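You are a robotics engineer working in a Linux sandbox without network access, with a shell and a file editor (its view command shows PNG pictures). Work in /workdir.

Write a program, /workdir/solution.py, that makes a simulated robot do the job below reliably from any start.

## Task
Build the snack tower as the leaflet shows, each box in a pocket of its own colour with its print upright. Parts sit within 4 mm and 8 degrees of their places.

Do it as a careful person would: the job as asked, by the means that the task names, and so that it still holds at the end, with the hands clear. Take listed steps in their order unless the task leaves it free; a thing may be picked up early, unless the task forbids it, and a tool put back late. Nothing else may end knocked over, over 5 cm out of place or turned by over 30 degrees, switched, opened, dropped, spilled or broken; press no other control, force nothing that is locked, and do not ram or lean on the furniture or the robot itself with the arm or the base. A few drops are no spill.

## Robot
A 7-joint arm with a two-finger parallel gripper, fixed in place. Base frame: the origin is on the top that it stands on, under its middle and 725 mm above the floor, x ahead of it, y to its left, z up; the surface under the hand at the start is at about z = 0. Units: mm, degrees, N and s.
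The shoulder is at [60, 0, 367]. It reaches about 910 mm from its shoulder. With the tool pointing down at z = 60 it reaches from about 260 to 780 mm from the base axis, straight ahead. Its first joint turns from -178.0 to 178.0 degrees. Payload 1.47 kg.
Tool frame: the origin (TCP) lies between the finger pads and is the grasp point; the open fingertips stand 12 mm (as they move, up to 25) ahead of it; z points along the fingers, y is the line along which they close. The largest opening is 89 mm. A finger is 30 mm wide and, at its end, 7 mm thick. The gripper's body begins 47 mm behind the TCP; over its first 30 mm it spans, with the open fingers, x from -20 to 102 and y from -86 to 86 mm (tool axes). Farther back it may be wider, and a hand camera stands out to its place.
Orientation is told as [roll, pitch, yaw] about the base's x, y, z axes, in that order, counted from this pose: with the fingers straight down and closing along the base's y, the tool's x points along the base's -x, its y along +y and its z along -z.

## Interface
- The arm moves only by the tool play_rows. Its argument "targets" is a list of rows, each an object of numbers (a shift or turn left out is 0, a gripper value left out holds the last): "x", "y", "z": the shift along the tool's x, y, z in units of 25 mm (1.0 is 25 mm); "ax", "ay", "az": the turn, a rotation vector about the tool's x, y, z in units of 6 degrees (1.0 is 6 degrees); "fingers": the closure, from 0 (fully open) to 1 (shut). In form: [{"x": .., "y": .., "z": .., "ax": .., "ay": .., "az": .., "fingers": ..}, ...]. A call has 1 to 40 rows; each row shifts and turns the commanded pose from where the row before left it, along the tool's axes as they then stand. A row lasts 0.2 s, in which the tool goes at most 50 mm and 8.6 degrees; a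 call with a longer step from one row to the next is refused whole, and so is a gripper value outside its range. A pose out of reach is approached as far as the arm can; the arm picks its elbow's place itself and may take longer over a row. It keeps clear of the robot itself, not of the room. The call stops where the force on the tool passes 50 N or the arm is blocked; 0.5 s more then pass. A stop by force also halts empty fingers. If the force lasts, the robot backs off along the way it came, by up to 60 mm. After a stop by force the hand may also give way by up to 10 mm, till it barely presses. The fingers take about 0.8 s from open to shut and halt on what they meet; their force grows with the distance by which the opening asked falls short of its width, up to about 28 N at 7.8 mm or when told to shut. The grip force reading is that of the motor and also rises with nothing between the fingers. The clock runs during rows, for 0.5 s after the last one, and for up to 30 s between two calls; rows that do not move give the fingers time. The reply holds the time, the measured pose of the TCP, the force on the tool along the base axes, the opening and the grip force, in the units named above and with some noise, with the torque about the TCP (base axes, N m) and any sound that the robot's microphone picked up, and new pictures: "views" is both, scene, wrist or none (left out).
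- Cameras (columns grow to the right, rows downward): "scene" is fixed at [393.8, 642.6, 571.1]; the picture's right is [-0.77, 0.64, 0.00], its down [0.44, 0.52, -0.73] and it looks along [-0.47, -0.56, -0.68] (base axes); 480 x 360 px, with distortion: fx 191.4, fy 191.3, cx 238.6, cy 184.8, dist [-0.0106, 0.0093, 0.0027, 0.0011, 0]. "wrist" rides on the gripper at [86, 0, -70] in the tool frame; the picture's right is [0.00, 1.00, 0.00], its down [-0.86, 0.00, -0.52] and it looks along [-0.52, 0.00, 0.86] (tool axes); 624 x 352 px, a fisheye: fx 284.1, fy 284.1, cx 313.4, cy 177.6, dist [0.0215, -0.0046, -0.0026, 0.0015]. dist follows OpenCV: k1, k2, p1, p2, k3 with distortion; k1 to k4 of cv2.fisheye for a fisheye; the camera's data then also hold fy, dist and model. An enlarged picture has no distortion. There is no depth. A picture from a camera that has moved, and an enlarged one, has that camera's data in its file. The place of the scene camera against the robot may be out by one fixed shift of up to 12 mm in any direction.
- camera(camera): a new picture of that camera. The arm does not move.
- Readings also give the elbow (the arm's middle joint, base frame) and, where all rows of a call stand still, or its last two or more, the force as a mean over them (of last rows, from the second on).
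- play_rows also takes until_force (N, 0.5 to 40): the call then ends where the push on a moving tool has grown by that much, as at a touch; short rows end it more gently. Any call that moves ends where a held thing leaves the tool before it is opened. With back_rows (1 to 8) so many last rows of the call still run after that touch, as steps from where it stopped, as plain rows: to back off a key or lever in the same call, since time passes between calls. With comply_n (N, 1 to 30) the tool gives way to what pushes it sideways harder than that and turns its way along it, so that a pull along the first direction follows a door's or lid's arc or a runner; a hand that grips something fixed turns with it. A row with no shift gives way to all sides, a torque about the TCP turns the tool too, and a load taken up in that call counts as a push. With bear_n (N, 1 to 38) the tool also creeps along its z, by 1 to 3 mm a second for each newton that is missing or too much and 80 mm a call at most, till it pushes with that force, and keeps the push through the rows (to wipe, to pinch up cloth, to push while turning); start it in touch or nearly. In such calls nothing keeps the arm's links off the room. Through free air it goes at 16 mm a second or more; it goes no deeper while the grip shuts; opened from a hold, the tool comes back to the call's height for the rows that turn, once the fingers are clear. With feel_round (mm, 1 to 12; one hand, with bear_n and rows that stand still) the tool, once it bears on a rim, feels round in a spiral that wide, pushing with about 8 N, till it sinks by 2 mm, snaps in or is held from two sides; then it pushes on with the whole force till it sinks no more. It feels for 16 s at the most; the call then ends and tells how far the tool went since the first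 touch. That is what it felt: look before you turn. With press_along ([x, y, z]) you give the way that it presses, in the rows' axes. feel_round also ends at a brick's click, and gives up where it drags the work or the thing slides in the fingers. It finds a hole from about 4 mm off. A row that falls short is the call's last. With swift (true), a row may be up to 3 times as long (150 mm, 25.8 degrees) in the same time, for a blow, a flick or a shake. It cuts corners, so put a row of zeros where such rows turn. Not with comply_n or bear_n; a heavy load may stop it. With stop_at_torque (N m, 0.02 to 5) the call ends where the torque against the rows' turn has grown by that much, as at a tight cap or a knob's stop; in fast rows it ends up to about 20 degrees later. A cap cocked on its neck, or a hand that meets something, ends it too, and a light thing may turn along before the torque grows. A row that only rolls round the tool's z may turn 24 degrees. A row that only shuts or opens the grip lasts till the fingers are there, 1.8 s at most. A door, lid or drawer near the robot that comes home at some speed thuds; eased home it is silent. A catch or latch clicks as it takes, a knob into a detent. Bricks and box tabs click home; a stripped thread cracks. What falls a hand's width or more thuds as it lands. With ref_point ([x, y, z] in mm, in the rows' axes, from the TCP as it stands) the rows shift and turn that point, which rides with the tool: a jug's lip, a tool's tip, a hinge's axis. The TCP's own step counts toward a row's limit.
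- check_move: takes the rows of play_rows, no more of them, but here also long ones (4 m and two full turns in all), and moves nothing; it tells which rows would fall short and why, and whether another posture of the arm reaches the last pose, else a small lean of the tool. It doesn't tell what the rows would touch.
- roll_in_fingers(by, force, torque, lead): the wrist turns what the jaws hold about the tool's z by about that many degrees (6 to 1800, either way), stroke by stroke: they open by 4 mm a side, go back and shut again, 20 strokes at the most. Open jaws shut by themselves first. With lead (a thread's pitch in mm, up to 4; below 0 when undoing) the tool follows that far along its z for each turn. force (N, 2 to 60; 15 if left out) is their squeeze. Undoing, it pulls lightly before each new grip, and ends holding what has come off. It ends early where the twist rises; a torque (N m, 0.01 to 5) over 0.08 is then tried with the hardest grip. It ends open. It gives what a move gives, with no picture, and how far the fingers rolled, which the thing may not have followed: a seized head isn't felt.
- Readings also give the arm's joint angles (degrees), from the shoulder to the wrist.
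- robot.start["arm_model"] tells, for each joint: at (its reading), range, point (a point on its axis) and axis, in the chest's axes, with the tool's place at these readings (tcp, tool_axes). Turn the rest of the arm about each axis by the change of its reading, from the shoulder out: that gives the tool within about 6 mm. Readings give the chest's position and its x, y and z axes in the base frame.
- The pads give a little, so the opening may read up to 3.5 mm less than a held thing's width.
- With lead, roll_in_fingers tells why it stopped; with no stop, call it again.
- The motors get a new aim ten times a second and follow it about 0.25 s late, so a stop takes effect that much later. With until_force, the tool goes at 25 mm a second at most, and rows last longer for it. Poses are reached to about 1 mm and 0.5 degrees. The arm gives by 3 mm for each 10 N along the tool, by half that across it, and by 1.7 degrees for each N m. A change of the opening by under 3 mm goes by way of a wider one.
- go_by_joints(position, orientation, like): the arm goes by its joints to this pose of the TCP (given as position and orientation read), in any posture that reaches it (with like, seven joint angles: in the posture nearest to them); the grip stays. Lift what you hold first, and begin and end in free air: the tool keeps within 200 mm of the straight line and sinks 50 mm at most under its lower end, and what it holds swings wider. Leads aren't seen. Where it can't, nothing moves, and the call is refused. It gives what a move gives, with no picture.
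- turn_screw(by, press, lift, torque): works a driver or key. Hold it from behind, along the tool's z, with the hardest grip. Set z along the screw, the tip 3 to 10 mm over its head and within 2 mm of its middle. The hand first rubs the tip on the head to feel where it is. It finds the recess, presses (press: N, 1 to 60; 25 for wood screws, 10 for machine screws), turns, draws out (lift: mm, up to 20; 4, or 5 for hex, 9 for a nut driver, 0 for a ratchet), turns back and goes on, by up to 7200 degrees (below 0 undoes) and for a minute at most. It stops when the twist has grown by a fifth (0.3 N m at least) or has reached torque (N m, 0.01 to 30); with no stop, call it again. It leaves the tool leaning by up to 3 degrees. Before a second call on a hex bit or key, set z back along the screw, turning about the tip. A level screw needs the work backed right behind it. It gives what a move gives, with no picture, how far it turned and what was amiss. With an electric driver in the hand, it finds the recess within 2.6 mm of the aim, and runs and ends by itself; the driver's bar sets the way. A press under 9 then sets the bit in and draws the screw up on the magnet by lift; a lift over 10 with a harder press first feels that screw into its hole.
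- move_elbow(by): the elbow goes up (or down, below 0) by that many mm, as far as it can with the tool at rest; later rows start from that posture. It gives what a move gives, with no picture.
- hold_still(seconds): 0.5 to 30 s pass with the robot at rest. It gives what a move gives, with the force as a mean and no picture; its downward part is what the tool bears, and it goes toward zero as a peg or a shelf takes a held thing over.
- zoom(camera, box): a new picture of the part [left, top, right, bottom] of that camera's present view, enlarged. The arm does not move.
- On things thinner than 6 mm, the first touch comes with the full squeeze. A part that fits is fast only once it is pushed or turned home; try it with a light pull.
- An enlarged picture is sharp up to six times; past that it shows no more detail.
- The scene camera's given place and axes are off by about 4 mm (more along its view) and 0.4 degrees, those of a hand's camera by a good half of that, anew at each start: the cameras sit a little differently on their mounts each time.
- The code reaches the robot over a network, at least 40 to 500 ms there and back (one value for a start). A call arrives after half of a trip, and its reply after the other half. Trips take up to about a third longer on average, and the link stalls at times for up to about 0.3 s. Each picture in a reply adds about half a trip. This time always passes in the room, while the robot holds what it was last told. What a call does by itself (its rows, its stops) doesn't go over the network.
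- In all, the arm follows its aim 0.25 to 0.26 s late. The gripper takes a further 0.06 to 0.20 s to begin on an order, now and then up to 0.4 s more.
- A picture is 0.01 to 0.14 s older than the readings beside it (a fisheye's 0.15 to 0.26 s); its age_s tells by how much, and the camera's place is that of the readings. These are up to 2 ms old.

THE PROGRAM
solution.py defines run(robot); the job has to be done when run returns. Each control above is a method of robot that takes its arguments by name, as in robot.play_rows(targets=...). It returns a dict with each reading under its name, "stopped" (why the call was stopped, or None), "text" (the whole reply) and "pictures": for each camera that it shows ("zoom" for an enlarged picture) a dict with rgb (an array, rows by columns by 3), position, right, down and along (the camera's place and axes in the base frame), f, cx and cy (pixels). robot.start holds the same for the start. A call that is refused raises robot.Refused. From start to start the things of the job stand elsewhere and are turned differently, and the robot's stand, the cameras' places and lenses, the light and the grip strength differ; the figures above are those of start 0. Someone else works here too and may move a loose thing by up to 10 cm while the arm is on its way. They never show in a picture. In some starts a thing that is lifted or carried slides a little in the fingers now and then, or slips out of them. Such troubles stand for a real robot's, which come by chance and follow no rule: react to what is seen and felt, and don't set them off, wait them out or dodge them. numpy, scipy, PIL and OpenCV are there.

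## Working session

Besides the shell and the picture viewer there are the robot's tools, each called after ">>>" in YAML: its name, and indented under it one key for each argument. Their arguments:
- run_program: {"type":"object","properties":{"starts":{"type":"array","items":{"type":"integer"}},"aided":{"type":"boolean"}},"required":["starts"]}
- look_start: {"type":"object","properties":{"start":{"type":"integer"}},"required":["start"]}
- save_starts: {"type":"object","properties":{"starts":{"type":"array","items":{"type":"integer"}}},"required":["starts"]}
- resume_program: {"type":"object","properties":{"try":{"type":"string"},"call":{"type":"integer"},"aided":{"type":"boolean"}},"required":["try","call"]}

Start 0 reads:
clock: 0.0
position: [315.4, -270.3, 241.4]
orientation: [0.0, 0.0, 0.0]
force: [-0.5, 0.3, -0.3]
wrist_torque: [0.05, -0.04, 0.0]
width: 88.7
gripper_force: 0.1
joint angles: [-51.9, -11.7, 5.2, 144.5, 1.4, 47.2, 132.2]
elbow: [60.0, 11.9, 665.1]
chest position: [0.2, 0.2, 367.0]
chest axes: [[1.0, 0.0004, 0.0], [-0.0004, 1.0, 0.0], [0.0, 0.0, 1.0]]
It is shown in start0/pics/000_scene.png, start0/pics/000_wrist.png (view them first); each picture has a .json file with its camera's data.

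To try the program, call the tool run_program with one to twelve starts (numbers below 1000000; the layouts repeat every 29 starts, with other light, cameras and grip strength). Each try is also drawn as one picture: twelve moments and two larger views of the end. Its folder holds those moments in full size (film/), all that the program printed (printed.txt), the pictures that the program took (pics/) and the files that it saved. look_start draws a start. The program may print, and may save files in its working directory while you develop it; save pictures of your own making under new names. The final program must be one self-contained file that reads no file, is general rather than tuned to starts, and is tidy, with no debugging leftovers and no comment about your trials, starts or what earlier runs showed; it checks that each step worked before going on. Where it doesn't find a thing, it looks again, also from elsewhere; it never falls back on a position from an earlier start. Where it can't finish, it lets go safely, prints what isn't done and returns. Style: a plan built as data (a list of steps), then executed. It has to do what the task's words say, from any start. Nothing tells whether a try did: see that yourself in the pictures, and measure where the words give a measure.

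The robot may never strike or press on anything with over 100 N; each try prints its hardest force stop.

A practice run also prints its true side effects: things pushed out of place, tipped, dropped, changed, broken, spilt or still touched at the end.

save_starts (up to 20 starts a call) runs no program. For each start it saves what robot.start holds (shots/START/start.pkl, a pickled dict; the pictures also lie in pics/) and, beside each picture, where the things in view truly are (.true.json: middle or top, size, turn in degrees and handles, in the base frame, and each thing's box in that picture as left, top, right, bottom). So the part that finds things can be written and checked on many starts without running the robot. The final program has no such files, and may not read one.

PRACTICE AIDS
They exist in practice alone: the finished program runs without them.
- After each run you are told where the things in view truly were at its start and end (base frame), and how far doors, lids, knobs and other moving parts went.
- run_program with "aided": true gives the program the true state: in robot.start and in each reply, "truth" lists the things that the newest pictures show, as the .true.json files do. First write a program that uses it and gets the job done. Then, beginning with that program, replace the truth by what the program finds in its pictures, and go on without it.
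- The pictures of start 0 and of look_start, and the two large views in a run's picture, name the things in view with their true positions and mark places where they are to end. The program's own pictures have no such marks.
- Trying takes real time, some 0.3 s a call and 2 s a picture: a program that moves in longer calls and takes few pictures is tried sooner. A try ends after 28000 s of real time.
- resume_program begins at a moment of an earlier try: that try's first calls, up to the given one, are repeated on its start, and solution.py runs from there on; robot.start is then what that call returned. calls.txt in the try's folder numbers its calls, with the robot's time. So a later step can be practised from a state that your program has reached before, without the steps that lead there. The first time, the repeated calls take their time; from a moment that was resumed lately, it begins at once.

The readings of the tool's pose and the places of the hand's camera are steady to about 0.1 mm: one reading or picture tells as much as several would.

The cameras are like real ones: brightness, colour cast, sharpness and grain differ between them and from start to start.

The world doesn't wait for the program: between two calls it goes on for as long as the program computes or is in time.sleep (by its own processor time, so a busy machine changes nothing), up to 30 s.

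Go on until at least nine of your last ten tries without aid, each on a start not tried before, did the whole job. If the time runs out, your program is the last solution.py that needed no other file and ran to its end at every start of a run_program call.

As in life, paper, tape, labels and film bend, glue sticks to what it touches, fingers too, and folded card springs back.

```bash
cd /workdir; ls -laR . | head -50; cat start0/pics/*.json; nproc; python3 -V
```

```text
.:
total 16
drwxr-xr-x  4 agent agent 4096 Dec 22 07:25 .
drwxr-xr-x 22 root  root  4096 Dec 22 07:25 ..
drwxr-xr-x  2 agent agent 4096 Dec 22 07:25 pics
drwxr-xr-x  3 agent agent 4096 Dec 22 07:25 start0

./pics:
total 8
drwxr-xr-x 2 agent agent 4096 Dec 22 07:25 .
drwxr-xr-x 4 agent agent 4096 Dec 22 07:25 ..

./start0:
total 12
drwxr-xr-x 3 agent agent 4096 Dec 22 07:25 .
drwxr-xr-x 4 agent agent 4096 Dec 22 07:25 ..
drwxr-xr-x 2 agent agent 4096 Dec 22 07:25 pics

./start0/pics:
total 548
drwxr-xr-x 2 agent agent   4096 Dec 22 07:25 .
drwxr-xr-x 3 agent agent   4096 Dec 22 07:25 ..
-rw-r--r-- 1 agent agent    270 Jan  1  1970 000_scene.json
-rw-r--r-- 1 agent agent 240944 Jan  1  1970 000_scene.png
-rw-r--r-- 1 agent agent    270 Jan  1  1970 000_wrist.json
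-rw-r--r-- 1 agent agent 302292 Jan  1  1970 000_wrist.png
{"position": [393.8, 642.6, 571.1], "right": [-0.7656, 0.6433, 0.0], "down": [0.4376, 0.5208, -0.733], "along": [-0.4715, -0.5612, -0.6802], "f": 191.4, "cx": 238.6, "cy": 184.8, "fy": 191.3, "dist": [-0.0106, 0.0093, 0.0027, 0.0011, 0], "model": "radial", "age_s": 0.1}{"position": [228.9, -270.1, 311.3], "right": [-0.0019, 1.0, 0.0003], "down": [0.8556, 0.0014, 0.5175], "along": [0.5175, 0.0013, -0.8556], "f": 284.1, "cx": 313.4, "cy": 177.6, "fy": 284.1, "dist": [0.0215, -0.0046, -0.0026, 0.0015], "model": "fisheye", "age_s": 0.199}2
Python 3.13.15
```

View /workdir/start0/pics/000_scene.png

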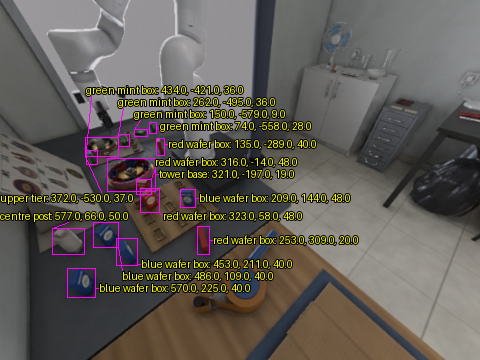

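View /workdir/start0/pics/000_wrist.png

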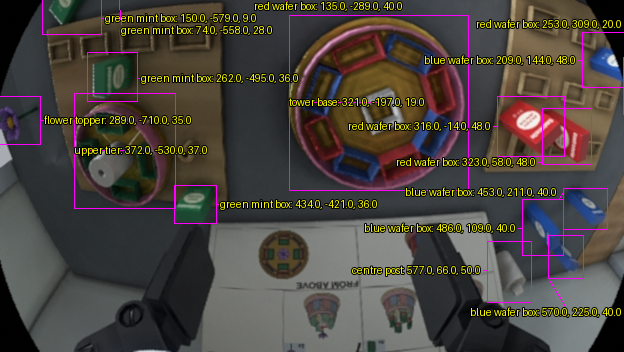

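>>> save_starts:
  starts: [0,1,2,3,4,5,6,7,8,9,10,11,12,13,14]

```text
shots/0: start.pkl, pics/000_scene.true.json, pics/000_wrist.true.json
shots/1: start.pkl, pics/000_scene.true.json, pics/000_wrist.true.json
shots/2: start.pkl, pics/000_scene.true.json, pics/000_wrist.true.json
shots/3: start.pkl, pics/000_scene.true.json, pics/000_wrist.true.json
shots/4: start.pkl, pics/000_scene.true.json, pics/000_wrist.true.json
shots/5: start.pkl, pics/000_scene.true.json, pics/000_wrist.true.json
shots/6: start.pkl, pics/000_scene.true.json, pics/000_wrist.true.json
shots/7: start.pkl, pics/000_scene.true.json, pics/000_wrist.true.json
shots/8: start.pkl, pics/000_scene.true.json, pics/000_wrist.true.json
shots/9: start.pkl, pics/000_scene.true.json, pics/000_wrist.true.json
shots/10: start.pkl, pics/000_scene.true.json, pics/000_wrist.true.json
shots/11: start.pkl, pics/000_scene.true.json, pics/000_wrist.true.json
shots/12: start.pkl, pics/000_scene.true.json, pics/000_wrist.true.json
shots/13: start.pkl, pics/000_scene.true.json, pics/000_wrist.true.json
shots/14: start.pkl, pics/000_scene.true.json, pics/000_wrist.true.json
```

>>> look_start:
  start: 1

```text
clock: 0.0
position: [240.1, -477.0, 247.9]
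orientation: [0.0, 0.0, 0.0]
force: [0.9, 0.8, -0.5]
wrist_torque: [-0.02, 0.0, -0.01]
width: 88.6
gripper_force: 0.1
joint angles: [-64.2, 12.6, -5.4, 115.0, 1.5, 52.5, 109.6]
elbow: [107.4, -104.6, 641.3]
chest position: [-0.0, 0.0, 367.0]
chest axes: [[1.0, 0.0004, 0.0], [-0.0004, 1.0, 0.0], [0.0, 0.0, 1.0]]
pictures: runs/002_start1/pics/000_scene.png, runs/002_start1/pics/000_wrist.png
```

```bash
cd /workdir; ls -R . | head -60; free -g; pip list 2>/dev/null
```

```text
.:
pics
runs
shots
start0

./pics:

./runs:
002_start1

./runs/002_start1:
pics

./runs/002_start1/pics:
000_scene.json
000_scene.png
000_wrist.json
000_wrist.png

./shots:
0
1
10
11
12
13
14
2
3
4
5
6
7
8
9

./shots/0:
pics
start.pkl

./shots/0/pics:
000_scene.json
000_scene.png
000_scene.true.json
000_wrist.json
000_wrist.png
000_wrist.true.json

./shots/1:
pics
start.pkl

./shots/1/pics:
000_scene.json
000_scene.png
000_scene.true.json
000_wrist.json
000_wrist.png
000_wrist.true.json
               total        used        free      shared  buff/cache   available
Mem:               3           0           3           0           0           3
Swap:              0           0           0
```

```bash
cd /workdir; cat shots/0/pics/000_wrist.true.json; echo; cat shots/0/pics/000_scene.true.json; echo; python3 -c "
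import pickle
s=pickle.load(open('shots/0/start.pkl','rb'))
for k,v in s.items():
    if k!='pictures': print(k,v)
print({k:(v if k!='rgb' else v.shape) for k,v in s['pictures']['wrist'].items()})
import cv2,scipy,numpy,PIL;print(cv2.__version__,scipy.__version__,numpy.__version__)
"; python3 -c "import matplotlib"; python3 -c "import torch"; python3 -c "import sklearn"; which gcc g++ cc
```

```text
{"time_s": 0.0, "things": [{"name": "tower base", "centre": [321.0, -197.0, 19.0], "size": [200.0, 200.0, 38.0], "yaw": -65.0, "tilt": 0, "foot_top_z": [0.0, 38.0], "box": [289, 15, 468, 190]}, {"name": "centre post", "centre": [577.0, 66.0, 50.0], "size": [42.0, 42.0, 100.0], "yaw": -50.0, "tilt": 0, "foot_top_z": [0.0, 100.0], "box": [487, 241, 531, 302]}, {"name": "red wafer box", "centre": [253.0, 309.0, 20.0], "size": [40.0, 18.0, 80.0], "yaw": 69.0, "tilt": 90, "foot_top_z": [0.0, 40.0], "box": [623, 83, 638, 114]}, {"name": "blue wafer box", "centre": [486.0, 109.0, 40.0], "size": [40.0, 18.0, 80.0], "yaw": 35.0, "tilt": 0, "foot_top_z": [0.0, 80.0], "box": [522, 199, 563, 255]}, {"name": "red wafer box", "centre": [316.0, -14.0, 48.0], "size": [40.0, 18.0, 80.0], "yaw": 134.0, "tilt": 0, "foot_top_z": [8.0, 88.0], "box": [497, 96, 564, 156]}, {"name": "blue wafer box", "centre": [570.0, 225.0, 40.0], "size": [40.0, 18.0, 80.0], "yaw": -110.0, "tilt": 0, "foot_top_z": [0.0, 80.0], "box": [548, 235, 583, 278]}, {"name": "red wafer box", "centre": [135.0, -289.0, 40.0], "size": [40.0, 18.0, 80.0], "yaw": 66.0, "tilt": 0, "foot_top_z": [0.0, 80.0], "box": [254, -106, 318, -47]}, {"name": "blue wafer box", "centre": [453.0, 211.0, 40.0], "size": [40.0, 18.0, 80.0], "yaw": -92.0, "tilt": 0, "foot_top_z": [0.0, 80.0], "box": [563, 188, 607, 229]}, {"name": "red wafer box",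 "centre": [323.0, 58.0, 48.0], "size": [40.0, 18.0, 80.0], "yaw": -162.0, "tilt": 0, "foot_top_z": [8.0, 88.0], "box": [542, 108, 591, 164]}, {"name": "blue wafer box", "centre": [209.0, 144.0, 48.0], "size": [40.0, 18.0, 80.0], "yaw": -45.0, "tilt": 0, "foot_top_z": [8.0, 88.0], "box": [582, 32, 633, 87]}, {"name": "green mint box", "centre": [150.0, -579.0, 9.0], "size": [36.0, 18.0, 56.0], "yaw": 39.0, "tilt": 90, "foot_top_z": [0.0, 18.0], "box": [42, -41, 101, 34]}, {"name": "green mint box", "centre": [262.0, -495.0, 36.0], "size": [36.0, 18.0, 56.0], "yaw": -15.0, "tilt": 0, "foot_top_z": [8.0, 64.0], "box": [87, 52, 137, 101]}, {"name": "green mint box", "centre": [74.0, -558.0, 28.0], "size": [36.0, 18.0, 56.0], "yaw": -125.0, "tilt": 0, "foot_top_z": [0.0, 56.0], "box": [24, -106, 117, -15]}, {"name": "green mint box", "centre": [434.0, -421.0, 36.0], "size": [36.0, 18.0, 56.0], "yaw": 88.0, "tilt": 0, "foot_top_z": [8.0, 64.0], "box": [174, 185, 216, 223]}, {"name": "upper tier", "centre": [372.0, -530.0, 37.0], "size": [150.0, 150.0, 58.0], "yaw": -97.0, "tilt": 0, "foot_top_z": [8.0, 66.0], "box": [74, 93, 175, 208]}, {"name": "flower topper", "centre": [289.0, -710.0, 35.0], "size": [58.0, 52.0, 70.0], "yaw": -88.0, "tilt": 0, "foot_top_z": [0.0, 70.0], "box": [-5, 96, 40, 144]}]}
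{"time_s": 0.0, "things": [{"name": "tower base", "centre": [321.0, -197.0, 19.0], "size": [200.0, 200.0, 38.0], "yaw": -65.0, "tilt": 0, "foot_top_z": [0.0, 38.0], "box": [107, 158, 155, 191]}, {"name": "centre post", "centre": [577.0, 66.0, 50.0], "size": [42.0, 42.0, 100.0], "yaw": -50.0, "tilt": 0, "foot_top_z": [0.0, 100.0], "box": [52, 228, 84, 254]}, {"name": "red wafer box", "centre": [253.0, 309.0, 20.0], "size": [40.0, 18.0, 80.0], "yaw": 69.0, "tilt": 90, "foot_top_z": [0.0, 40.0], "box": [197, 226, 209, 254]}, {"name": "blue wafer box", "centre": [486.0, 109.0, 40.0], "size": [40.0, 18.0, 80.0], "yaw": 35.0, "tilt": 0, "foot_top_z": [0.0, 80.0], "box": [93, 222, 118, 247]}, {"name": "red wafer box", "centre": [316.0, -14.0, 48.0], "size": [40.0, 18.0, 80.0], "yaw": 134.0, "tilt": 0, "foot_top_z": [8.0, 88.0], "box": [136, 179, 151, 194]}, {"name": "blue wafer box", "centre": [570.0, 225.0, 40.0], "size": [40.0, 18.0, 80.0], "yaw": -110.0, "tilt": 0, "foot_top_z": [0.0, 80.0], "box": [67, 268, 95, 297]}, {"name": "red wafer box", "centre": [135.0, -289.0, 40.0], "size": [40.0, 18.0, 80.0], "yaw": 66.0, "tilt": 0, "foot_top_z": [0.0, 80.0], "box": [156, 138, 164, 155]}, {"name": "blue wafer box", "centre": [453.0, 211.0, 40.0], "size": [40.0, 18.0, 80.0], "yaw": -92.0, "tilt": 0, "foot_top_z": [0.0, 80.0], "box": [116, 238, 137, 265]}, {"name": "red wafer box", "centre": [323.0, 58.0, 48.0], "size": [40.0, 18.0, 80.0], "yaw": -162.0, "tilt": 0, "foot_top_z": [8.0, 88.0], "box": [140, 188, 159, 212]}, {"name": "blue wafer box", "centre": [209.0, 144.0, 48.0], "size": [40.0, 18.0, 80.0], "yaw": -45.0, "tilt": 0, "foot_top_z": [8.0, 88.0], "box": [180, 189, 195, 207]}, {"name": "green mint box", "centre": [150.0, -579.0, 9.0], "size": [36.0, 18.0, 56.0], "yaw": 39.0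, "tilt": 90, "foot_top_z": [0.0, 18.0], "box": [134, 129, 147, 136]}, {"name": "green mint box", "centre": [262.0, -495.0, 36.0], "size": [36.0, 18.0, 56.0], "yaw": -15.0, "tilt": 0, "foot_top_z": [8.0, 64.0], "box": [118, 134, 129, 146]}, {"name": "green mint box", "centre": [74.0, -558.0, 28.0], "size": [36.0, 18.0, 56.0], "yaw": -125.0, "tilt": 0, "foot_top_z": [0.0, 56.0], "box": [149, 122, 156, 133]}, {"name": "green mint box", "centre": [434.0, -421.0, 36.0], "size": [36.0, 18.0, 56.0], "yaw": 88.0, "tilt": 0, "foot_top_z": [8.0, 64.0], "box": [86, 150, 97, 164]}, {"name": "upper tier", "centre": [372.0, -530.0, 37.0], "size": [150.0, 150.0, 58.0], "yaw": -97.0, "tilt": 0, "foot_top_z": [8.0, 66.0], "box": [85, 137, 118, 156]}, {"name": "flower topper", "centre": [289.0, -710.0, 35.0], "size": [58.0, 52.0, 70.0], "yaw": -88.0, "tilt": 0, "foot_top_z": [0.0, 70.0]}]}
stopped None
text clock: 0.0
position: [315.4, -270.3, 241.4]
orientation: [0.0, 0.0, 0.0]
force: [-0.5, 0.3, -0.3]
wrist_torque: [0.05, -0.04, 0.0]
width: 88.7
gripper_force: 0.1
joint angles: [-51.9, -11.7, 5.2, 144.5, 1.4, 47.2, 132.2]
elbow: [60.0, 11.9, 665.1]
chest position: [0.2, 0.2, 367.0]
chest axes: [[1.0, 0.0004, 0.0], [-0.0004, 1.0, 0.0], [0.0, 0.0, 1.0]]
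clock 0.0
position [315.4, -270.3, 241.4]
orientation [0.0, 0.0, 0.0]
force [-0.5, 0.3, -0.3]
wrist_torque [0.05, -0.04, 0.0]
width 88.7
gripper_force 0.1
joint angles [-51.9, -11.7, 5.2, 144.5, 1.4, 47.2, 132.2]
elbow [60.0, 11.9, 665.1]
chest position [0.2, 0.2, 367.0]
chest axes [[1.0, 0.0004, 0.0], [-0.0004, 1.0, 0.0], [0.0, 0.0, 1.0]]
arm_model {'at': [-51.91, -11.73, 5.18, 144.53, 1.44, 47.16, 132.16], 'range': [[-175.0, 175.0], [-116.0, 118.0], [-175.0, 175.0], [-3.0, 181.0], [-175.0, 175.0], [-95.0, 178.0], [-175.0, 175.0]], 'point': [[60.0, 0.0, 0.0], [60.0, 0.0, 0.0], [23.3, 46.9, 286.9], [58.6, 9.5, 297.5], [264.1, -214.3, 121.5], [264.1, -214.3, 121.5], [315.1, -270.6, 24.5]], 'axis': [[0.0, 0.0, 1.0], [0.787, 0.6169, 0.0], [-0.1254, 0.16, 0.9791], [0.7292, 0.684, -0.0184], [0.4924, -0.5432, -0.68], [0.7409, 0.6716, 0.0], [0.0, 0.0, -1.0]], 'slides': [False, False, False, False, False, False, False], 'tcp': [315.1, -270.6, -125.3], 'tool_axes': [[-1.0, -0.0005, 0.0], [-0.0005, 1.0, 0.0], [0.0, 0.0, -1.0]]}
{'position': array([ 228.9, -270.1,  311.3]), 'right': array([-1.9e-03,  1.0e+00,  3.0e-04]), 'down': array([0.8556, 0.0014, 0.5175]), 'along': array([ 0.5175,  0.0013, -0.8556]), 'f': 284.1, 'cx': 313.4, 'cy': 177.6, 'fy': 284.1, 'dist': array([ 0.0215, -0.0046, -0.0026,  0.0015]), 'model': 'fisheye', 'age_s': 0.199, 'rgb': (352, 624, 3)}
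4.12.0 1.16.1 2.3.5Traceback (most recent call last):
  File "<string>", line 1, in <module>
    import matplotlib
ModuleNotFoundError: No module named 'matplotlib'
Traceback (most recent call last):
  File "<string>", line 1, in <module>
    import torch
ModuleNotFoundError: No module named 'torch'
Traceback (most recent call last):
  File "<string>", line 1, in <module>
    import sklearn
ModuleNotFoundError: No module named 'sklearn'
which: no gcc in (/usr/local/sbin:/usr/local/bin:/usr/sbin:/usr/bin:/sbin:/bin)
which: no g++ in (/usr/local/sbin:/usr/local/bin:/usr/sbin:/usr/bin:/sbin:/bin)
which: no cc in (/usr/local/sbin:/usr/local/bin:/usr/sbin:/usr/bin:/sbin:/bin)
```

View /workdir/runs/002_start1/pics/000_wrist.png

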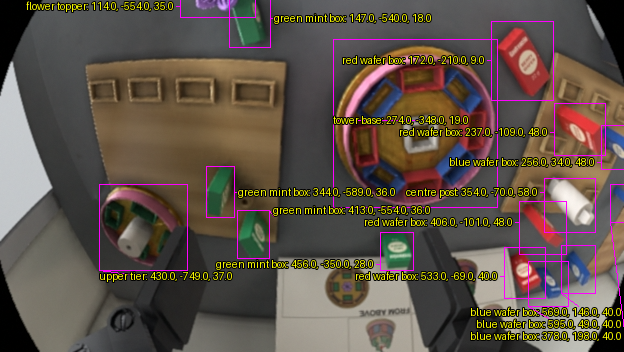

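View /workdir/runs/002_start1/pics/000_scene.png

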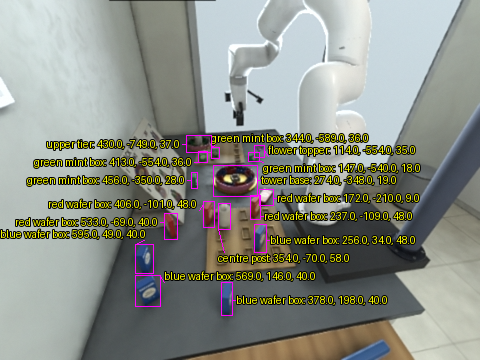

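>>> save_starts:
  starts: [15,16,17,18,19,20,21,22,23,24,25,26,27,28]

```text
shots/15: start.pkl, pics/000_scene.true.json, pics/000_wrist.true.json
shots/16: start.pkl, pics/000_scene.true.json, pics/000_wrist.true.json
shots/17: start.pkl, pics/000_scene.true.json, pics/000_wrist.true.json
shots/18: start.pkl, pics/000_scene.true.json, pics/000_wrist.true.json
shots/19: start.pkl, pics/000_scene.true.json, pics/000_wrist.true.json
shots/20: start.pkl, pics/000_scene.true.json, pics/000_wrist.true.json
shots/21: start.pkl, pics/000_scene.true.json, pics/000_wrist.true.json
shots/22: start.pkl, pics/000_scene.true.json, pics/000_wrist.true.json
shots/23: start.pkl, pics/000_scene.true.json, pics/000_wrist.true.json
shots/24: start.pkl, pics/000_scene.true.json, pics/000_wrist.true.json
shots/25: start.pkl, pics/000_scene.true.json, pics/000_wrist.true.json
shots/26: start.pkl, pics/000_scene.true.json, pics/000_wrist.true.json
shots/27: start.pkl, pics/000_scene.true.json, pics/000_wrist.true.json
shots/28: start.pkl, pics/000_scene.true.json, pics/000_wrist.true.json
```

```bash
cd /workdir; cat > summ.py <<'E'
import json,pickle,glob,sys,os
import numpy as np
for s in range(29):
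    if not os.path.exists(f'shots/{s}'): continue
    st=pickle.load(open(f'shots/{s}/start.pkl','rb'))
    T={}
    for c in ('scene','wrist'):
        for t in json.load(open(f'shots/{s}/pics/000_{c}.true.json'))['things']:
            T[(t['name'],tuple(t['centre']))]=t
    print('==',s,st['position'],st['orientation'],'scene',st['pictures']['scene']['position'],st['pictures']['scene']['f'],st['pictures']['scene']['rgb'].shape,st['pictures']['wrist']['rgb'].shape,st['pictures']['wrist']['f'],st['chest position'],len(T))
    for k in sorted(T):
        t=T[k]
        print('   %-16s'%t['name'],[int(x) for x in t['centre']],[int(x) for x in t['size']],'yaw',t['yaw'],'tilt',t['tilt'],t['foot_top_z'],'r=%d'%np.hypot(*t['centre'][:2]), {k:v for k,v in t.items() if k not in ('name','centre','size','yaw','tilt','foot_top_z','box')} or '')
E
python3 summ.py | head -180
```

```text
== 0 [315.4, -270.3, 241.4] [0.0, 0.0, 0.0] scene [393.8 642.6 571.1] 191.4 (360, 480, 3) (352, 624, 3) 284.1 [0.2, 0.2, 367.0] 16
   blue wafer box   [209, 144, 48] [40, 18, 80] yaw -45.0 tilt 0 [8.0, 88.0] r=253 
   blue wafer box   [453, 211, 40] [40, 18, 80] yaw -92.0 tilt 0 [0.0, 80.0] r=499 
   blue wafer box   [486, 109, 40] [40, 18, 80] yaw 35.0 tilt 0 [0.0, 80.0] r=498 
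   blue wafer box   [570, 225, 40] [40, 18, 80] yaw -110.0 tilt 0 [0.0, 80.0] r=612 
   centre post      [577, 66, 50] [42, 42, 100] yaw -50.0 tilt 0 [0.0, 100.0] r=580 
   flower topper    [289, -710, 35] [58, 52, 70] yaw -88.0 tilt 0 [0.0, 70.0] r=766 
   green mint box   [74, -558, 28] [36, 18, 56] yaw -125.0 tilt 0 [0.0, 56.0] r=562 
   green mint box   [150, -579, 9] [36, 18, 56] yaw 39.0 tilt 90 [0.0, 18.0] r=598 
   green mint box   [262, -495, 36] [36, 18, 56] yaw -15.0 tilt 0 [8.0, 64.0] r=560 
   green mint box   [434, -421, 36] [36, 18, 56] yaw 88.0 tilt 0 [8.0, 64.0] r=604 
   red wafer box    [135, -289, 40] [40, 18, 80] yaw 66.0 tilt 0 [0.0, 80.0] r=318 
   red wafer box    [253, 309, 20] [40, 18, 80] yaw 69.0 tilt 90 [0.0, 40.0] r=399 
   red wafer box    [316, -14, 48] [40, 18, 80] yaw 134.0 tilt 0 [8.0, 88.0] r=316 
   red wafer box    [323, 58, 48] [40, 18, 80] yaw -162.0 tilt 0 [8.0, 88.0] r=328 
   tower base       [321, -197, 19] [200, 200, 38] yaw -65.0 tilt 0 [0.0, 38.0] r=376 
   upper tier       [372, -530, 37] [150, 150, 58] yaw -97.0 tilt 0 [8.0, 66.0] r=647 
== 1 [240.1, -477.0, 247.9] [0.0, 0.0, 0.0] scene [398.1 489.3 572.5] 219.5 (360, 480, 3) (352, 624, 3) 284.1 [-0.0, 0.0, 367.0] 16
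   blue wafer box   [256, 34, 48] [40, 18, 80] yaw -130.0 tilt 0 [8.0, 88.0] r=258 
   blue wafer box   [378, 198, 40] [40, 18, 80] yaw 73.0 tilt 0 [0.0, 80.0] r=426 
   blue wafer box   [569, 146, 40] [40, 18, 80] yaw 27.0 tilt 0 [0.0, 80.0] r=587 
   blue wafer box   [595, 49, 40] [40, 18, 80] yaw 81.0 tilt 0 [0.0, 80.0] r=597 
   centre post      [354, -70, 58] [42, 42, 100] yaw 79.0 tilt 0 [8.0, 108.0] r=360 
   flower topper    [114, -554, 35] [58, 52, 70] yaw 137.0 tilt 0 [0.0, 70.0] r=565 
   green mint box   [147, -540, 18] [36, 18, 56] yaw -77.0 tilt 90 [0.0, 36.0] r=559 
   green mint box   [344, -589, 36] [36, 18, 56] yaw 165.0 tilt 0 [8.0, 64.0] r=682 
   green mint box   [413, -554, 36] [36, 18, 56] yaw 20.0 tilt 0 [8.0, 64.0] r=691 
   green mint box   [456, -350, 28] [36, 18, 56] yaw -87.0 tilt 0 [0.0, 56.0] r=574 
   red wafer box    [172, -210, 9] [40, 18, 80] yaw 140.0 tilt 90 [0.0, 18.0] r=271 
   red wafer box    [237, -109, 48] [40, 18, 80] yaw -132.0 tilt 0 [8.0, 88.0] r=260 
   red wafer box    [406, -101, 48] [40, 18, 80] yaw 65.0 tilt 0 [8.0, 88.0] r=418 
   red wafer box    [533, -69, 40] [40, 18, 80] yaw 116.0 tilt 0 [0.0, 80.0] r=537 
   tower base       [274, -348, 19] [200, 200, 38] yaw -80.0 tilt 0 [0.0, 38.0] r=442 
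   upper tier       [430, -749, 37] [150, 150, 58] yaw -123.0 tilt 0 [8.0, 66.0] r=863 
== 2 [210.3, -385.4, 273.9] [0.0, 0.0, 0.0] scene [401.8 640.6 731. ] 238.0 (360, 480, 3) (352, 624, 3) 284.1 [0.1, 0.0, 366.9] 16
   blue wafer box   [330, -178, 40] [40, 18, 80] yaw -155.0 tilt 0 [0.0, 80.0] r=374 
   blue wafer box   [445, 168, 40] [40, 18, 80] yaw 21.0 tilt 0 [0.0, 80.0] r=475 
   blue wafer box   [481, 30, 40] [40, 18, 80] yaw 78.0 tilt 0 [0.0, 80.0] r=481 
   blue wafer box   [517, -36, 40] [40, 18, 80] yaw 85.0 tilt 0 [0.0, 80.0] r=518 
   centre post      [348, 73, 58] [42, 42, 100] yaw -136.0 tilt 0 [8.0, 108.0] r=355 
   flower topper    [249, -467, 35] [58, 52, 70] yaw 102.0 tilt 0 [0.0, 70.0] r=529 
   green mint box   [148, -726, 9] [36, 18, 56] yaw -100.0 tilt 90 [0.0, 18.0] r=740 
   green mint box   [173, -407, 28] [36, 18, 56] yaw -109.0 tilt 0 [0.0, 56.0] r=442 
   green mint box   [348, -627, 36] [36, 18, 56] yaw -155.0 tilt 0 [8.0, 64.0] r=717 
   green mint box   [432, -463, 28] [36, 18, 56] yaw -124.0 tilt 0 [0.0, 56.0] r=633 
   red wafer box    [258, -175, 40] [40, 18, 80] yaw 171.0 tilt 0 [0.0, 80.0] r=311 
   red wafer box    [259, -101, 48] [40, 18, 80] yaw -146.0 tilt 0 [8.0, 88.0] r=277 
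   red wafer box    [332, -116, 48] [40, 18, 80] yaw -69.0 tilt 0 [8.0, 88.0] r=351 
   red wafer box    [442, -194, 40] [40, 18, 80] yaw -71.0 tilt 0 [0.0, 80.0] r=482 
   tower base       [308, -320, 19] [200, 200, 38] yaw -90.0 tilt 0 [0.0, 38.0] r=444 
   upper tier       [334, -784, 37] [150, 150, 58] yaw 61.0 tilt 0 [8.0, 66.0] r=852 
== 3 [330.2, -198.6, 282.9] [0.0, 0.0, 0.0] scene [ 49.5 492.5 729.1] 222.9 (360, 480, 3) (352, 624, 3) 284.1 [-0.1, 0.1, 367.1] 16
   blue wafer box   [43, 297, 40] [40, 18, 80] yaw -100.0 tilt 0 [0.0, 80.0] r=300 
   blue wafer box   [261, 217, 48] [40, 18, 80] yaw 156.0 tilt 0 [8.0, 88.0] r=339 
   blue wafer box   [283, 396, 9] [40, 18, 80] yaw -54.0 tilt 90 [0.0, 18.0] r=486 
   blue wafer box   [393, 296, 9] [40, 18, 80] yaw 169.0 tilt 90 [0.0, 18.0] r=492 
   centre post      [484, 154, 50] [42, 42, 100] yaw -151.0 tilt 0 [0.0, 100.0] r=507 
   flower topper    [657, -371, 43] [58, 52, 70] yaw 142.0 tilt 0 [8.0, 78.0] r=754 
   green mint box   [296, -132, 28] [36, 18, 56] yaw -122.0 tilt 0 [0.0, 56.0] r=324 
   green mint box   [466, -285, 28] [36, 18, 56] yaw 141.0 tilt 0 [0.0, 56.0] r=546 
   green mint box   [562, -122, 28] [36, 18, 56] yaw -169.0 tilt 0 [0.0, 56.0] r=575 
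   green mint box   [601, -504, 28] [36, 18, 56] yaw -84.0 tilt 0 [0.0, 56.0] r=784 
   red wafer box    [239, 102, 48] [40, 18, 80] yaw -50.0 tilt 0 [8.0, 88.0] r=259 
   red wafer box    [283, 45, 40] [40, 18, 80] yaw -55.0 tilt 0 [0.0, 80.0] r=286 
   red wafer box    [355, 334, 40] [40, 18, 80] yaw 122.0 tilt 0 [0.0, 80.0] r=487 
   red wafer box    [422, 157, 9] [40, 18, 80] yaw 79.0 tilt 90 [0.0, 18.0] r=450 
   tower base       [431, -20, 19] [200, 200, 38] yaw -49.0 tilt 0 [0.0, 38.0] r=431 
   upper tier       [801, -299, 37] [150, 150, 58] yaw 126.0 tilt 0 [8.0, 66.0] r=854 
== 4 [113.1, -441.4, 274.9] [0.0, 0.0, 0.0] scene [ 399.1 -643.   728.9] 212.9 (360, 480, 3) (352, 624, 3) 284.1 [-0.0, 0.1, 367.1] 16
   blue wafer box   [131, -390, 40] [40, 18, 80] yaw -64.0 tilt 0 [0.0, 80.0] r=411 
   blue wafer box   [257, 83, 48] [40, 18, 80] yaw -60.0 tilt 0 [8.0, 88.0] r=270 
   blue wafer box   [370, 191, 9] [40, 18, 80] yaw -29.0 tilt 90 [0.0, 18.0] r=416 
   blue wafer box   [402, -124, 48] [40, 18, 80] yaw 170.0 tilt 0 [8.0, 88.0] r=420 
   centre post      [133, -307, 50] [42, 42, 100] yaw 103.0 tilt 0 [0.0, 100.0] r=334 
   flower topper    [452, -501, 35] [58, 52, 70] yaw -178.0 tilt 0 [0.0, 70.0] r=674 
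   green mint box   [69, -462, 28] [36, 18, 56] yaw 90.0 tilt 0 [0.0, 56.0] r=467 
   green mint box   [109, -600, 28] [36, 18, 56] yaw 101.0 tilt 0 [0.0, 56.0] r=609 
   green mint box   [150, -452, 28] [36, 18, 56] yaw 18.0 tilt 0 [0.0, 56.0] r=476 
   green mint box   [194, -398, 28] [36, 18, 56] yaw 113.0 tilt 0 [0.0, 56.0] r=442 
   red wafer box    [169, 163, 40] [40, 18, 80] yaw -177.0 tilt 0 [0.0, 80.0] r=234 
   red wafer box    [350, -173, 40] [40, 18, 80] yaw -54.0 tilt 0 [0.0, 80.0] r=390 
   red wafer box    [403, 164, 40] [40, 18, 80] yaw 140.0 tilt 0 [0.0, 80.0] r=435 
   red wafer box    [427, 46, 48] [40, 18, 80] yaw 104.0 tilt 0 [8.0, 88.0] r=429 
   tower base       [336, -323, 19] [200, 200, 38] yaw -7.0 tilt 0 [0.0, 38.0] r=466 
   upper tier       [401, -715, 37] [150, 150, 58] yaw 134.0 tilt 0 [8.0, 66.0] r=819 
== 5 [148.5, -467.2, 305.6] [0.0, 0.0, 0.0] scene [393.4 642.  731.9] 204.7 (360, 480, 3) (352, 624, 3) 284.1 [0.1, -0.1, 366.9] 16
   blue wafer box   [254, -80, 48] [40, 18, 80] yaw 4.0 tilt 0 [8.0, 88.0] r=266 
   blue wafer box   [335, 101, 48] [40, 18, 80] yaw 2.0 tilt 0 [8.0, 88.0] r=349 
   blue wafer box   [344, 48, 48] [40, 18, 80] yaw -149.0 tilt 0 [8.0, 88.0] r=347 
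   blue wafer box   [589, 1, 40] [40, 18, 80] yaw 16.0 tilt 0 [0.0, 80.0] r=589 
   centre post      [452, -73, 50] [42, 42, 100] yaw 13.0 tilt 0 [0.0, 100.0] r=457 
   flower topper    [158, -727, 35] [58, 52, 70] yaw -112.0 tilt 0 [0.0, 70.0] r=743 
   green mint box   [78, -290, 28] [36, 18, 56] yaw 85.0 tilt 0 [0.0, 56.0] r=300 
   green mint box   [87, -343, 28] [36, 18, 56] yaw -95.0 tilt 0 [0.0, 56.0] r=353 
   green mint box   [136, -565, 18] [36, 18, 56] yaw -177.0 tilt 90 [0.0, 36.0] r=581 
   green mint box   [139, -285, 28] [36, 18, 56] yaw -99.0 tilt 0 [0.0, 56.0] r=317 
   red wafer box    [283, 232, 9] [40, 18, 80] yaw -12.0 tilt 90 [0.0, 18.0] r=365 
   red wafer box    [379, -126, 40] [40, 18, 80] yaw 37.0 tilt 0 [0.0, 80.0] r=399 
   red wafer box    [466, 99, 40] [40, 18, 80] yaw -1.0 tilt 0 [0.0, 80.0] r=476 
   red wafer box    [479, 198, 9] [40, 18, 80] yaw 109.0 tilt 90 [0.0, 18.0] r=518 
   tower base       [323, -280, 19] [200, 200, 38] yaw 79.0 tilt 0 [0.0, 38.0] r=427 
   upper tier       [438, -618, 37] [150, 150, 58] yaw -64.0 tilt 0 [8.0, 66.0] r=757 
== 6 [396.6, 281.5, 257.8] [0.0, 0.0, 0.0] scene [ 57.1 498.9 568.9] 191.6 (360, 480, 3) (352, 624, 3) 284.1 [0.1, -0.2, 367.0] 16
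   blue wafer box   [159, 306, 48] [40, 18, 80] yaw -69.0 tilt 0 [8.0, 88.0] r=344 
   blue wafer box   [168, 225, 48] [40, 18, 80] yaw 79.0 tilt 0 [8.0, 88.0] r=280 
   blue wafer box   [209, 392, 48] [40, 18, 80] yaw -78.0 tilt 0 [8.0, 88.0] r=444 
   blue wafer box   [367, 239, 9] [40, 18, 80] yaw 49.0 tilt 90 [0.0, 18.0] r=437 
   centre post      [246, 549, 50] [42, 42, 100] yaw -29.0 tilt 0 [0.0, 100.0] r=601 
   flower topper    [502, -145, 43] [58, 52, 70] yaw 93.0 tilt 0 [8.0, 78.0] r=522 
   green mint box   [301, -38, 28] [36, 18, 56] yaw 87.0 tilt 0 [0.0, 56.0] r=303 
   green mint box   [366, -146, 28] [36, 18, 56] yaw 14.0 tilt 0 [0.0, 56.0] r=394 
   green mint box   [614, -331, 36] [36, 18, 56] yaw -81.0 tilt 0 [8.0, 64.0] r=697 
   red wafer box    [56, 316, 48] [40, 18, 80] yaw 141.0 tilt 0 [8.0, 88.0] r=320 
   red wafer box    [215, 117, 40] [40, 18, 80] yaw -53.0 tilt 0 [0.0, 80.0] r=244 
   red wafer box    [288, 180, 40] [40, 18, 80] yaw -166.0 tilt 0 [0.0, 80.0] r=339 
   red wafer box    [345, 370, 20] [40, 18, 80] yaw -134.0 tilt 90 [0.0, 40.0] r=505 
   snack tower leaflet [567, 270, 133] [420, 193, 265] yaw -43.0 tilt 0 [0.0, 265.0] r=628 
   tower base       [423, 64, 19] [200, 200, 38] yaw -43.0 tilt 0 [0.0, 38.0] r=427 
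   upper tier       [697, -198, 37] [150, 150, 58] yaw -135.0 tilt 0 [8.0, 66.0] r=724 
== 7 [416.6, -201.6, 316.9] [0.0, 0.0, 0.0] scene [ 54.9 492.7 570.2] 185.9 (360, 480, 3) (352, 624, 3) 284.1 [0.1, 0.1, 367.0] 16
   blue wafer box   [190, 469, 40] [40, 18, 80] yaw -123.0 tilt 0 [0.0, 80.0] r=506 
   blue wafer box   [336, 360, 40] [40, 18, 80] yaw -168.0 tilt 0 [0.0, 80.0] r=492 
   blue wafer box   [379, 125, 40] [40, 18, 80] yaw -99.0 tilt 0 [0.0, 80.0] r=399 
   blue wafer box   [439, 223, 40] [40, 18, 80] yaw 138.0 tilt 0 [0.0, 80.0] r=492 
   centre post      [24, 265, 50] [42, 42, 100] yaw -4.0 tilt 0 [0.0, 100.0] r=266 
   flower topper    [319, -200, 35] [58, 52, 70] yaw -110.0 tilt 0 [0.0, 70.0] r=376 
   green mint box   [465, -363, 28] [36, 18, 56] yaw -15.0 tilt 0 [0.0, 56.0] r=589 
   green mint box   [614, -440, 28] [36, 18, 56] yaw 126.0 tilt 0 [0.0, 56.0] r=755 
   green mint box   [672, -435, 28] [36, 18, 56] yaw 166.0 tilt 0 [0.0, 56.0] r=800 
   green mint box   [679, -15, 9] [36, 18, 56] yaw -146.0 tilt 90 [0.0, 18.0] r=679 
   red wafer box    [260, 316, 48] [40, 18, 80] yaw 80.0 tilt 0 [8.0, 88.0] r=409 
   red wafer box    [267, 192, 48] [40, 18, 80] yaw 154.0 tilt 0 [8.0, 88.0] r=328 
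   red wafer box    [286, 42, 40] [40, 18, 80] yaw 64.0 tilt 0 [0.0, 80.0] r=289 
   red wafer box    [378, 284, 40] [40, 18, 80] yaw 64.0 tilt 0 [0.0, 80.0] r=472 
   tower base       [475, 21, 19] [200, 200, 38] yaw -46.0 tilt 0 [0.0, 38.0] r=475 
   upper tier       [769, -283, 37] [150, 150, 58] yaw 63.0 tilt 0 [8.0, 66.0] r=819 
== 8 [129.8, -400.5, 342.3] [0.0, 0.0, 0.0] scene [393.  492.5 731.6] 190.5 (360, 480, 3) (352, 624, 3) 284.1 [0.0, 0.1, 366.8] 16
   blue wafer box   [197, -193, 40] [40, 18, 80] yaw -92.0 tilt 0 [0.0, 80.0] r=275 
   blue wafer box   [255, 19, 48] [40, 18, 80] yaw 103.0 tilt 0 [8.0, 88.0] r=255 
   blue wafer box   [261, 119, 48] [40, 18, 80] yaw -7.0 tilt 0 [8.0, 88.0] r=286 
   blue wafer box   [452, -197, 40] [40, 18, 80] yaw 77.0 tilt 0 [0.0, 80.0] r=493 
   centre post      [267, -57, 58] [42, 42, 100] yaw 105.0 tilt 0 [8.0, 108.0] r=273 
   flower topper    [91, -434, 35] [58, 52, 70] yaw -48.0 tilt 0 [0.0, 70.0] r=443 
   green mint box   [60, -657, 28] [36, 18, 56] yaw 105.0 tilt 0 [0.0, 56.0] r=659 
   green mint box   [82, -506, 28] [36, 18, 56] yaw 147.0 tilt 0 [0.0, 56.0] r=512 
   green mint box   [164, -354, 28] [36, 18, 56] yaw 91.0 tilt 0 [0.0, 56.0] r=390 
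   green mint box   [462, -410, 28] [36, 18, 56] yaw 94.0 tilt 0 [0.0, 56.0] r=617 
   red wafer box    [281, -209, 40] [40, 18, 80] yaw -134.0 tilt 0 [0.0, 80.0] r=350 
   red wafer box    [290, 188, 40] [40, 18, 80] yaw 93.0 tilt 0 [0.0, 80.0] r=345 
   red wafer box    [370, 188, 40] [40, 18, 80] yaw 65.0 tilt 0 [0.0, 80.0] r=415 
   red wafer box    [484, -48, 20] [40, 18, 80] yaw 141.0 tilt 90 [0.0, 40.0] r=486 
   tower base       [305, -375, 19] [200, 200, 38] yaw 92.0 tilt 0 [0.0, 38.0] r=483 
   upper tier       [400, -759, 37] [150, 150, 58] yaw -74.0 tilt 0 [8.0, 66.0] r=857 
== 9 [167.3, -433.2, 303.1] [0.0, 0.0, 0.0] scene [ 397.8 -645.2  728. ] 209.4 (360, 480, 3) (352, 624, 3) 284.1 [0.1, -0.0, 367.0] 16
   blue wafer box   [130, -345, 40] [40, 18, 80] yaw 68.0 tilt 0 [0.0, 80.0] r=368 
   blue wafer box   [298, -118, 40] [40, 18, 80] yaw 132.0 tilt 0 [0.0, 80.0] r=320 
   blue wafer box   [424, 218, 40] [40, 18, 80] yaw 136.0 tilt 0 [0.0, 80.0] r=476 
   blue wafer box   [576, 87, 40] [40, 18, 80] yaw -3.0 tilt 0 [0.0, 80.0] r=582 
   centre post      [483, -33, 21] [42, 42, 100] yaw 107.0 tilt 90 [-9.0, 51.0] r=484 
   flower topper    [447, -429, 35] [58, 52, 70] yaw 86.0 tilt 0 [0.0, 70.0] r=619 
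   green mint box   [166, -549, 36] [36, 18, 56] yaw 10.0 tilt 0 [8.0, 64.0] r=573 
   green mint box   [188, -440, 9] [36, 18, 56] yaw -27.0 tilt 90 [0.0, 18.0] r=478 
   green mint box   [206, -318, 28] [36, 18, 56] yaw -43.0 tilt 0 [0.0, 56.0] r=378 
   green mint box   [576, -529, 28] [36, 18, 56] yaw -139.0 tilt 0 [0.0, 56.0] r=782 
   red wafer box    [233, -5, 48] [40, 18, 80] yaw 175.0 tilt 0 [8.0, 88.0] r=233 
   red wafer box    [271, 73, 48] [40, 18, 80] yaw 76.0 tilt 0 [8.0, 88.0] r=280 
   red wafer box    [339, 73, 48] [40, 18, 80] yaw -64.0 tilt 0 [8.0, 88.0] r=346 
   red wafer box    [494, 85, 9] [40, 18, 80] yaw 109.0 tilt 90 [0.0, 18.0] r=501 
   tower base       [359, -272, 19] [200, 200, 38] yaw 84.0 tilt 0 [0.0, 38.0] r=450 
   upper tier       [330, -727, 37] [150, 150, 58] yaw -21.0 tilt 0 [8.0, 66.0] r=798 
== 10 [364.4, 143.7, 332.0] [0.0, 0.0, 0.0] scene [ 57.2 646.1 569.7] 184.0 (360, 480, 3) (352, 624, 3) 284.1 [-0.0, 0.0, 367.0] 16
   blue wafer box   [37, 453, 9] [40, 18, 80] yaw 56.0 tilt 90 [0.0, 18.0] r=454 
   blue wafer box   [77, 292, 48] [40, 18, 80] yaw -15.0 tilt 0 [8.0, 88.0] r=301 
   blue wafer box   [165, 325, 48] [40, 18, 80] yaw 117.0 tilt 0 [8.0, 88.0] r=364 
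   blue wafer box   [263, 154, 40] [40, 18, 80] yaw 66.0 tilt 0 [0.0, 80.0] r=304 
   centre post      [310, 371, 50] [42, 42, 100] yaw 113.0 tilt 0 [0.0, 100.0] r=483 
   flower topper    [542, -356, 14] [58, 52, 70] yaw -47.0 tilt 70 [-22.0, 51.0] r=648 
   green mint box   [306, -157, 28] [36, 18, 56] yaw -121.0 tilt 0 [0.0, 56.0] r=343 
   green mint box   [409, -197, 9] [36, 18, 56] yaw -53.0 tilt 90 [0.0, 18.0] r=453 
   green mint box   [512, -104, 36] [36, 18, 56] yaw 11.0 tilt 0 [8.0, 64.0] r=522 Traceback (most recent call last):
  File "/workdir/summ.py", line 13, in <module>
    print('   %-16s'%t['name'],[int(x) for x in t['centre']],[int(x) for x in t['size']],'yaw',t['yaw'],'tilt',t['tilt'],t['foot_top_z'],'r=%d'%np.hypot(*t['centre'][:2]), {k:v for k,v in t.items() if k not in ('name','centre','size','yaw','tilt','foot_top_z','box')} or '')
    ~~~~~^^^^^^^^^^^^^^^^^^^^^^^^^^^^^^^^^^^^^^^^^^^^^^^^^^^^^^^^^^^^^^^^^^^^^^^^^^^^^^^^^^^^^^^^^^^^^^^^^^^^^^^^^^^^^^^^^^^^^^^^^^^^^^^^^^^^^^^^^^^^^^^^^^^^^^^^^^^^^^^^^^^^^^^^^^^^^^^^^^^^^^^^^^^^^^^^^^^^^^^^^^^^^^^^^^^^^^^^^^^^^^^^^^^^^^^^^^^^^^^^^^^^^^^^^^^^^^^^^^^^^^^^^
BrokenPipeError: [Errno 32] Broken pipe
```

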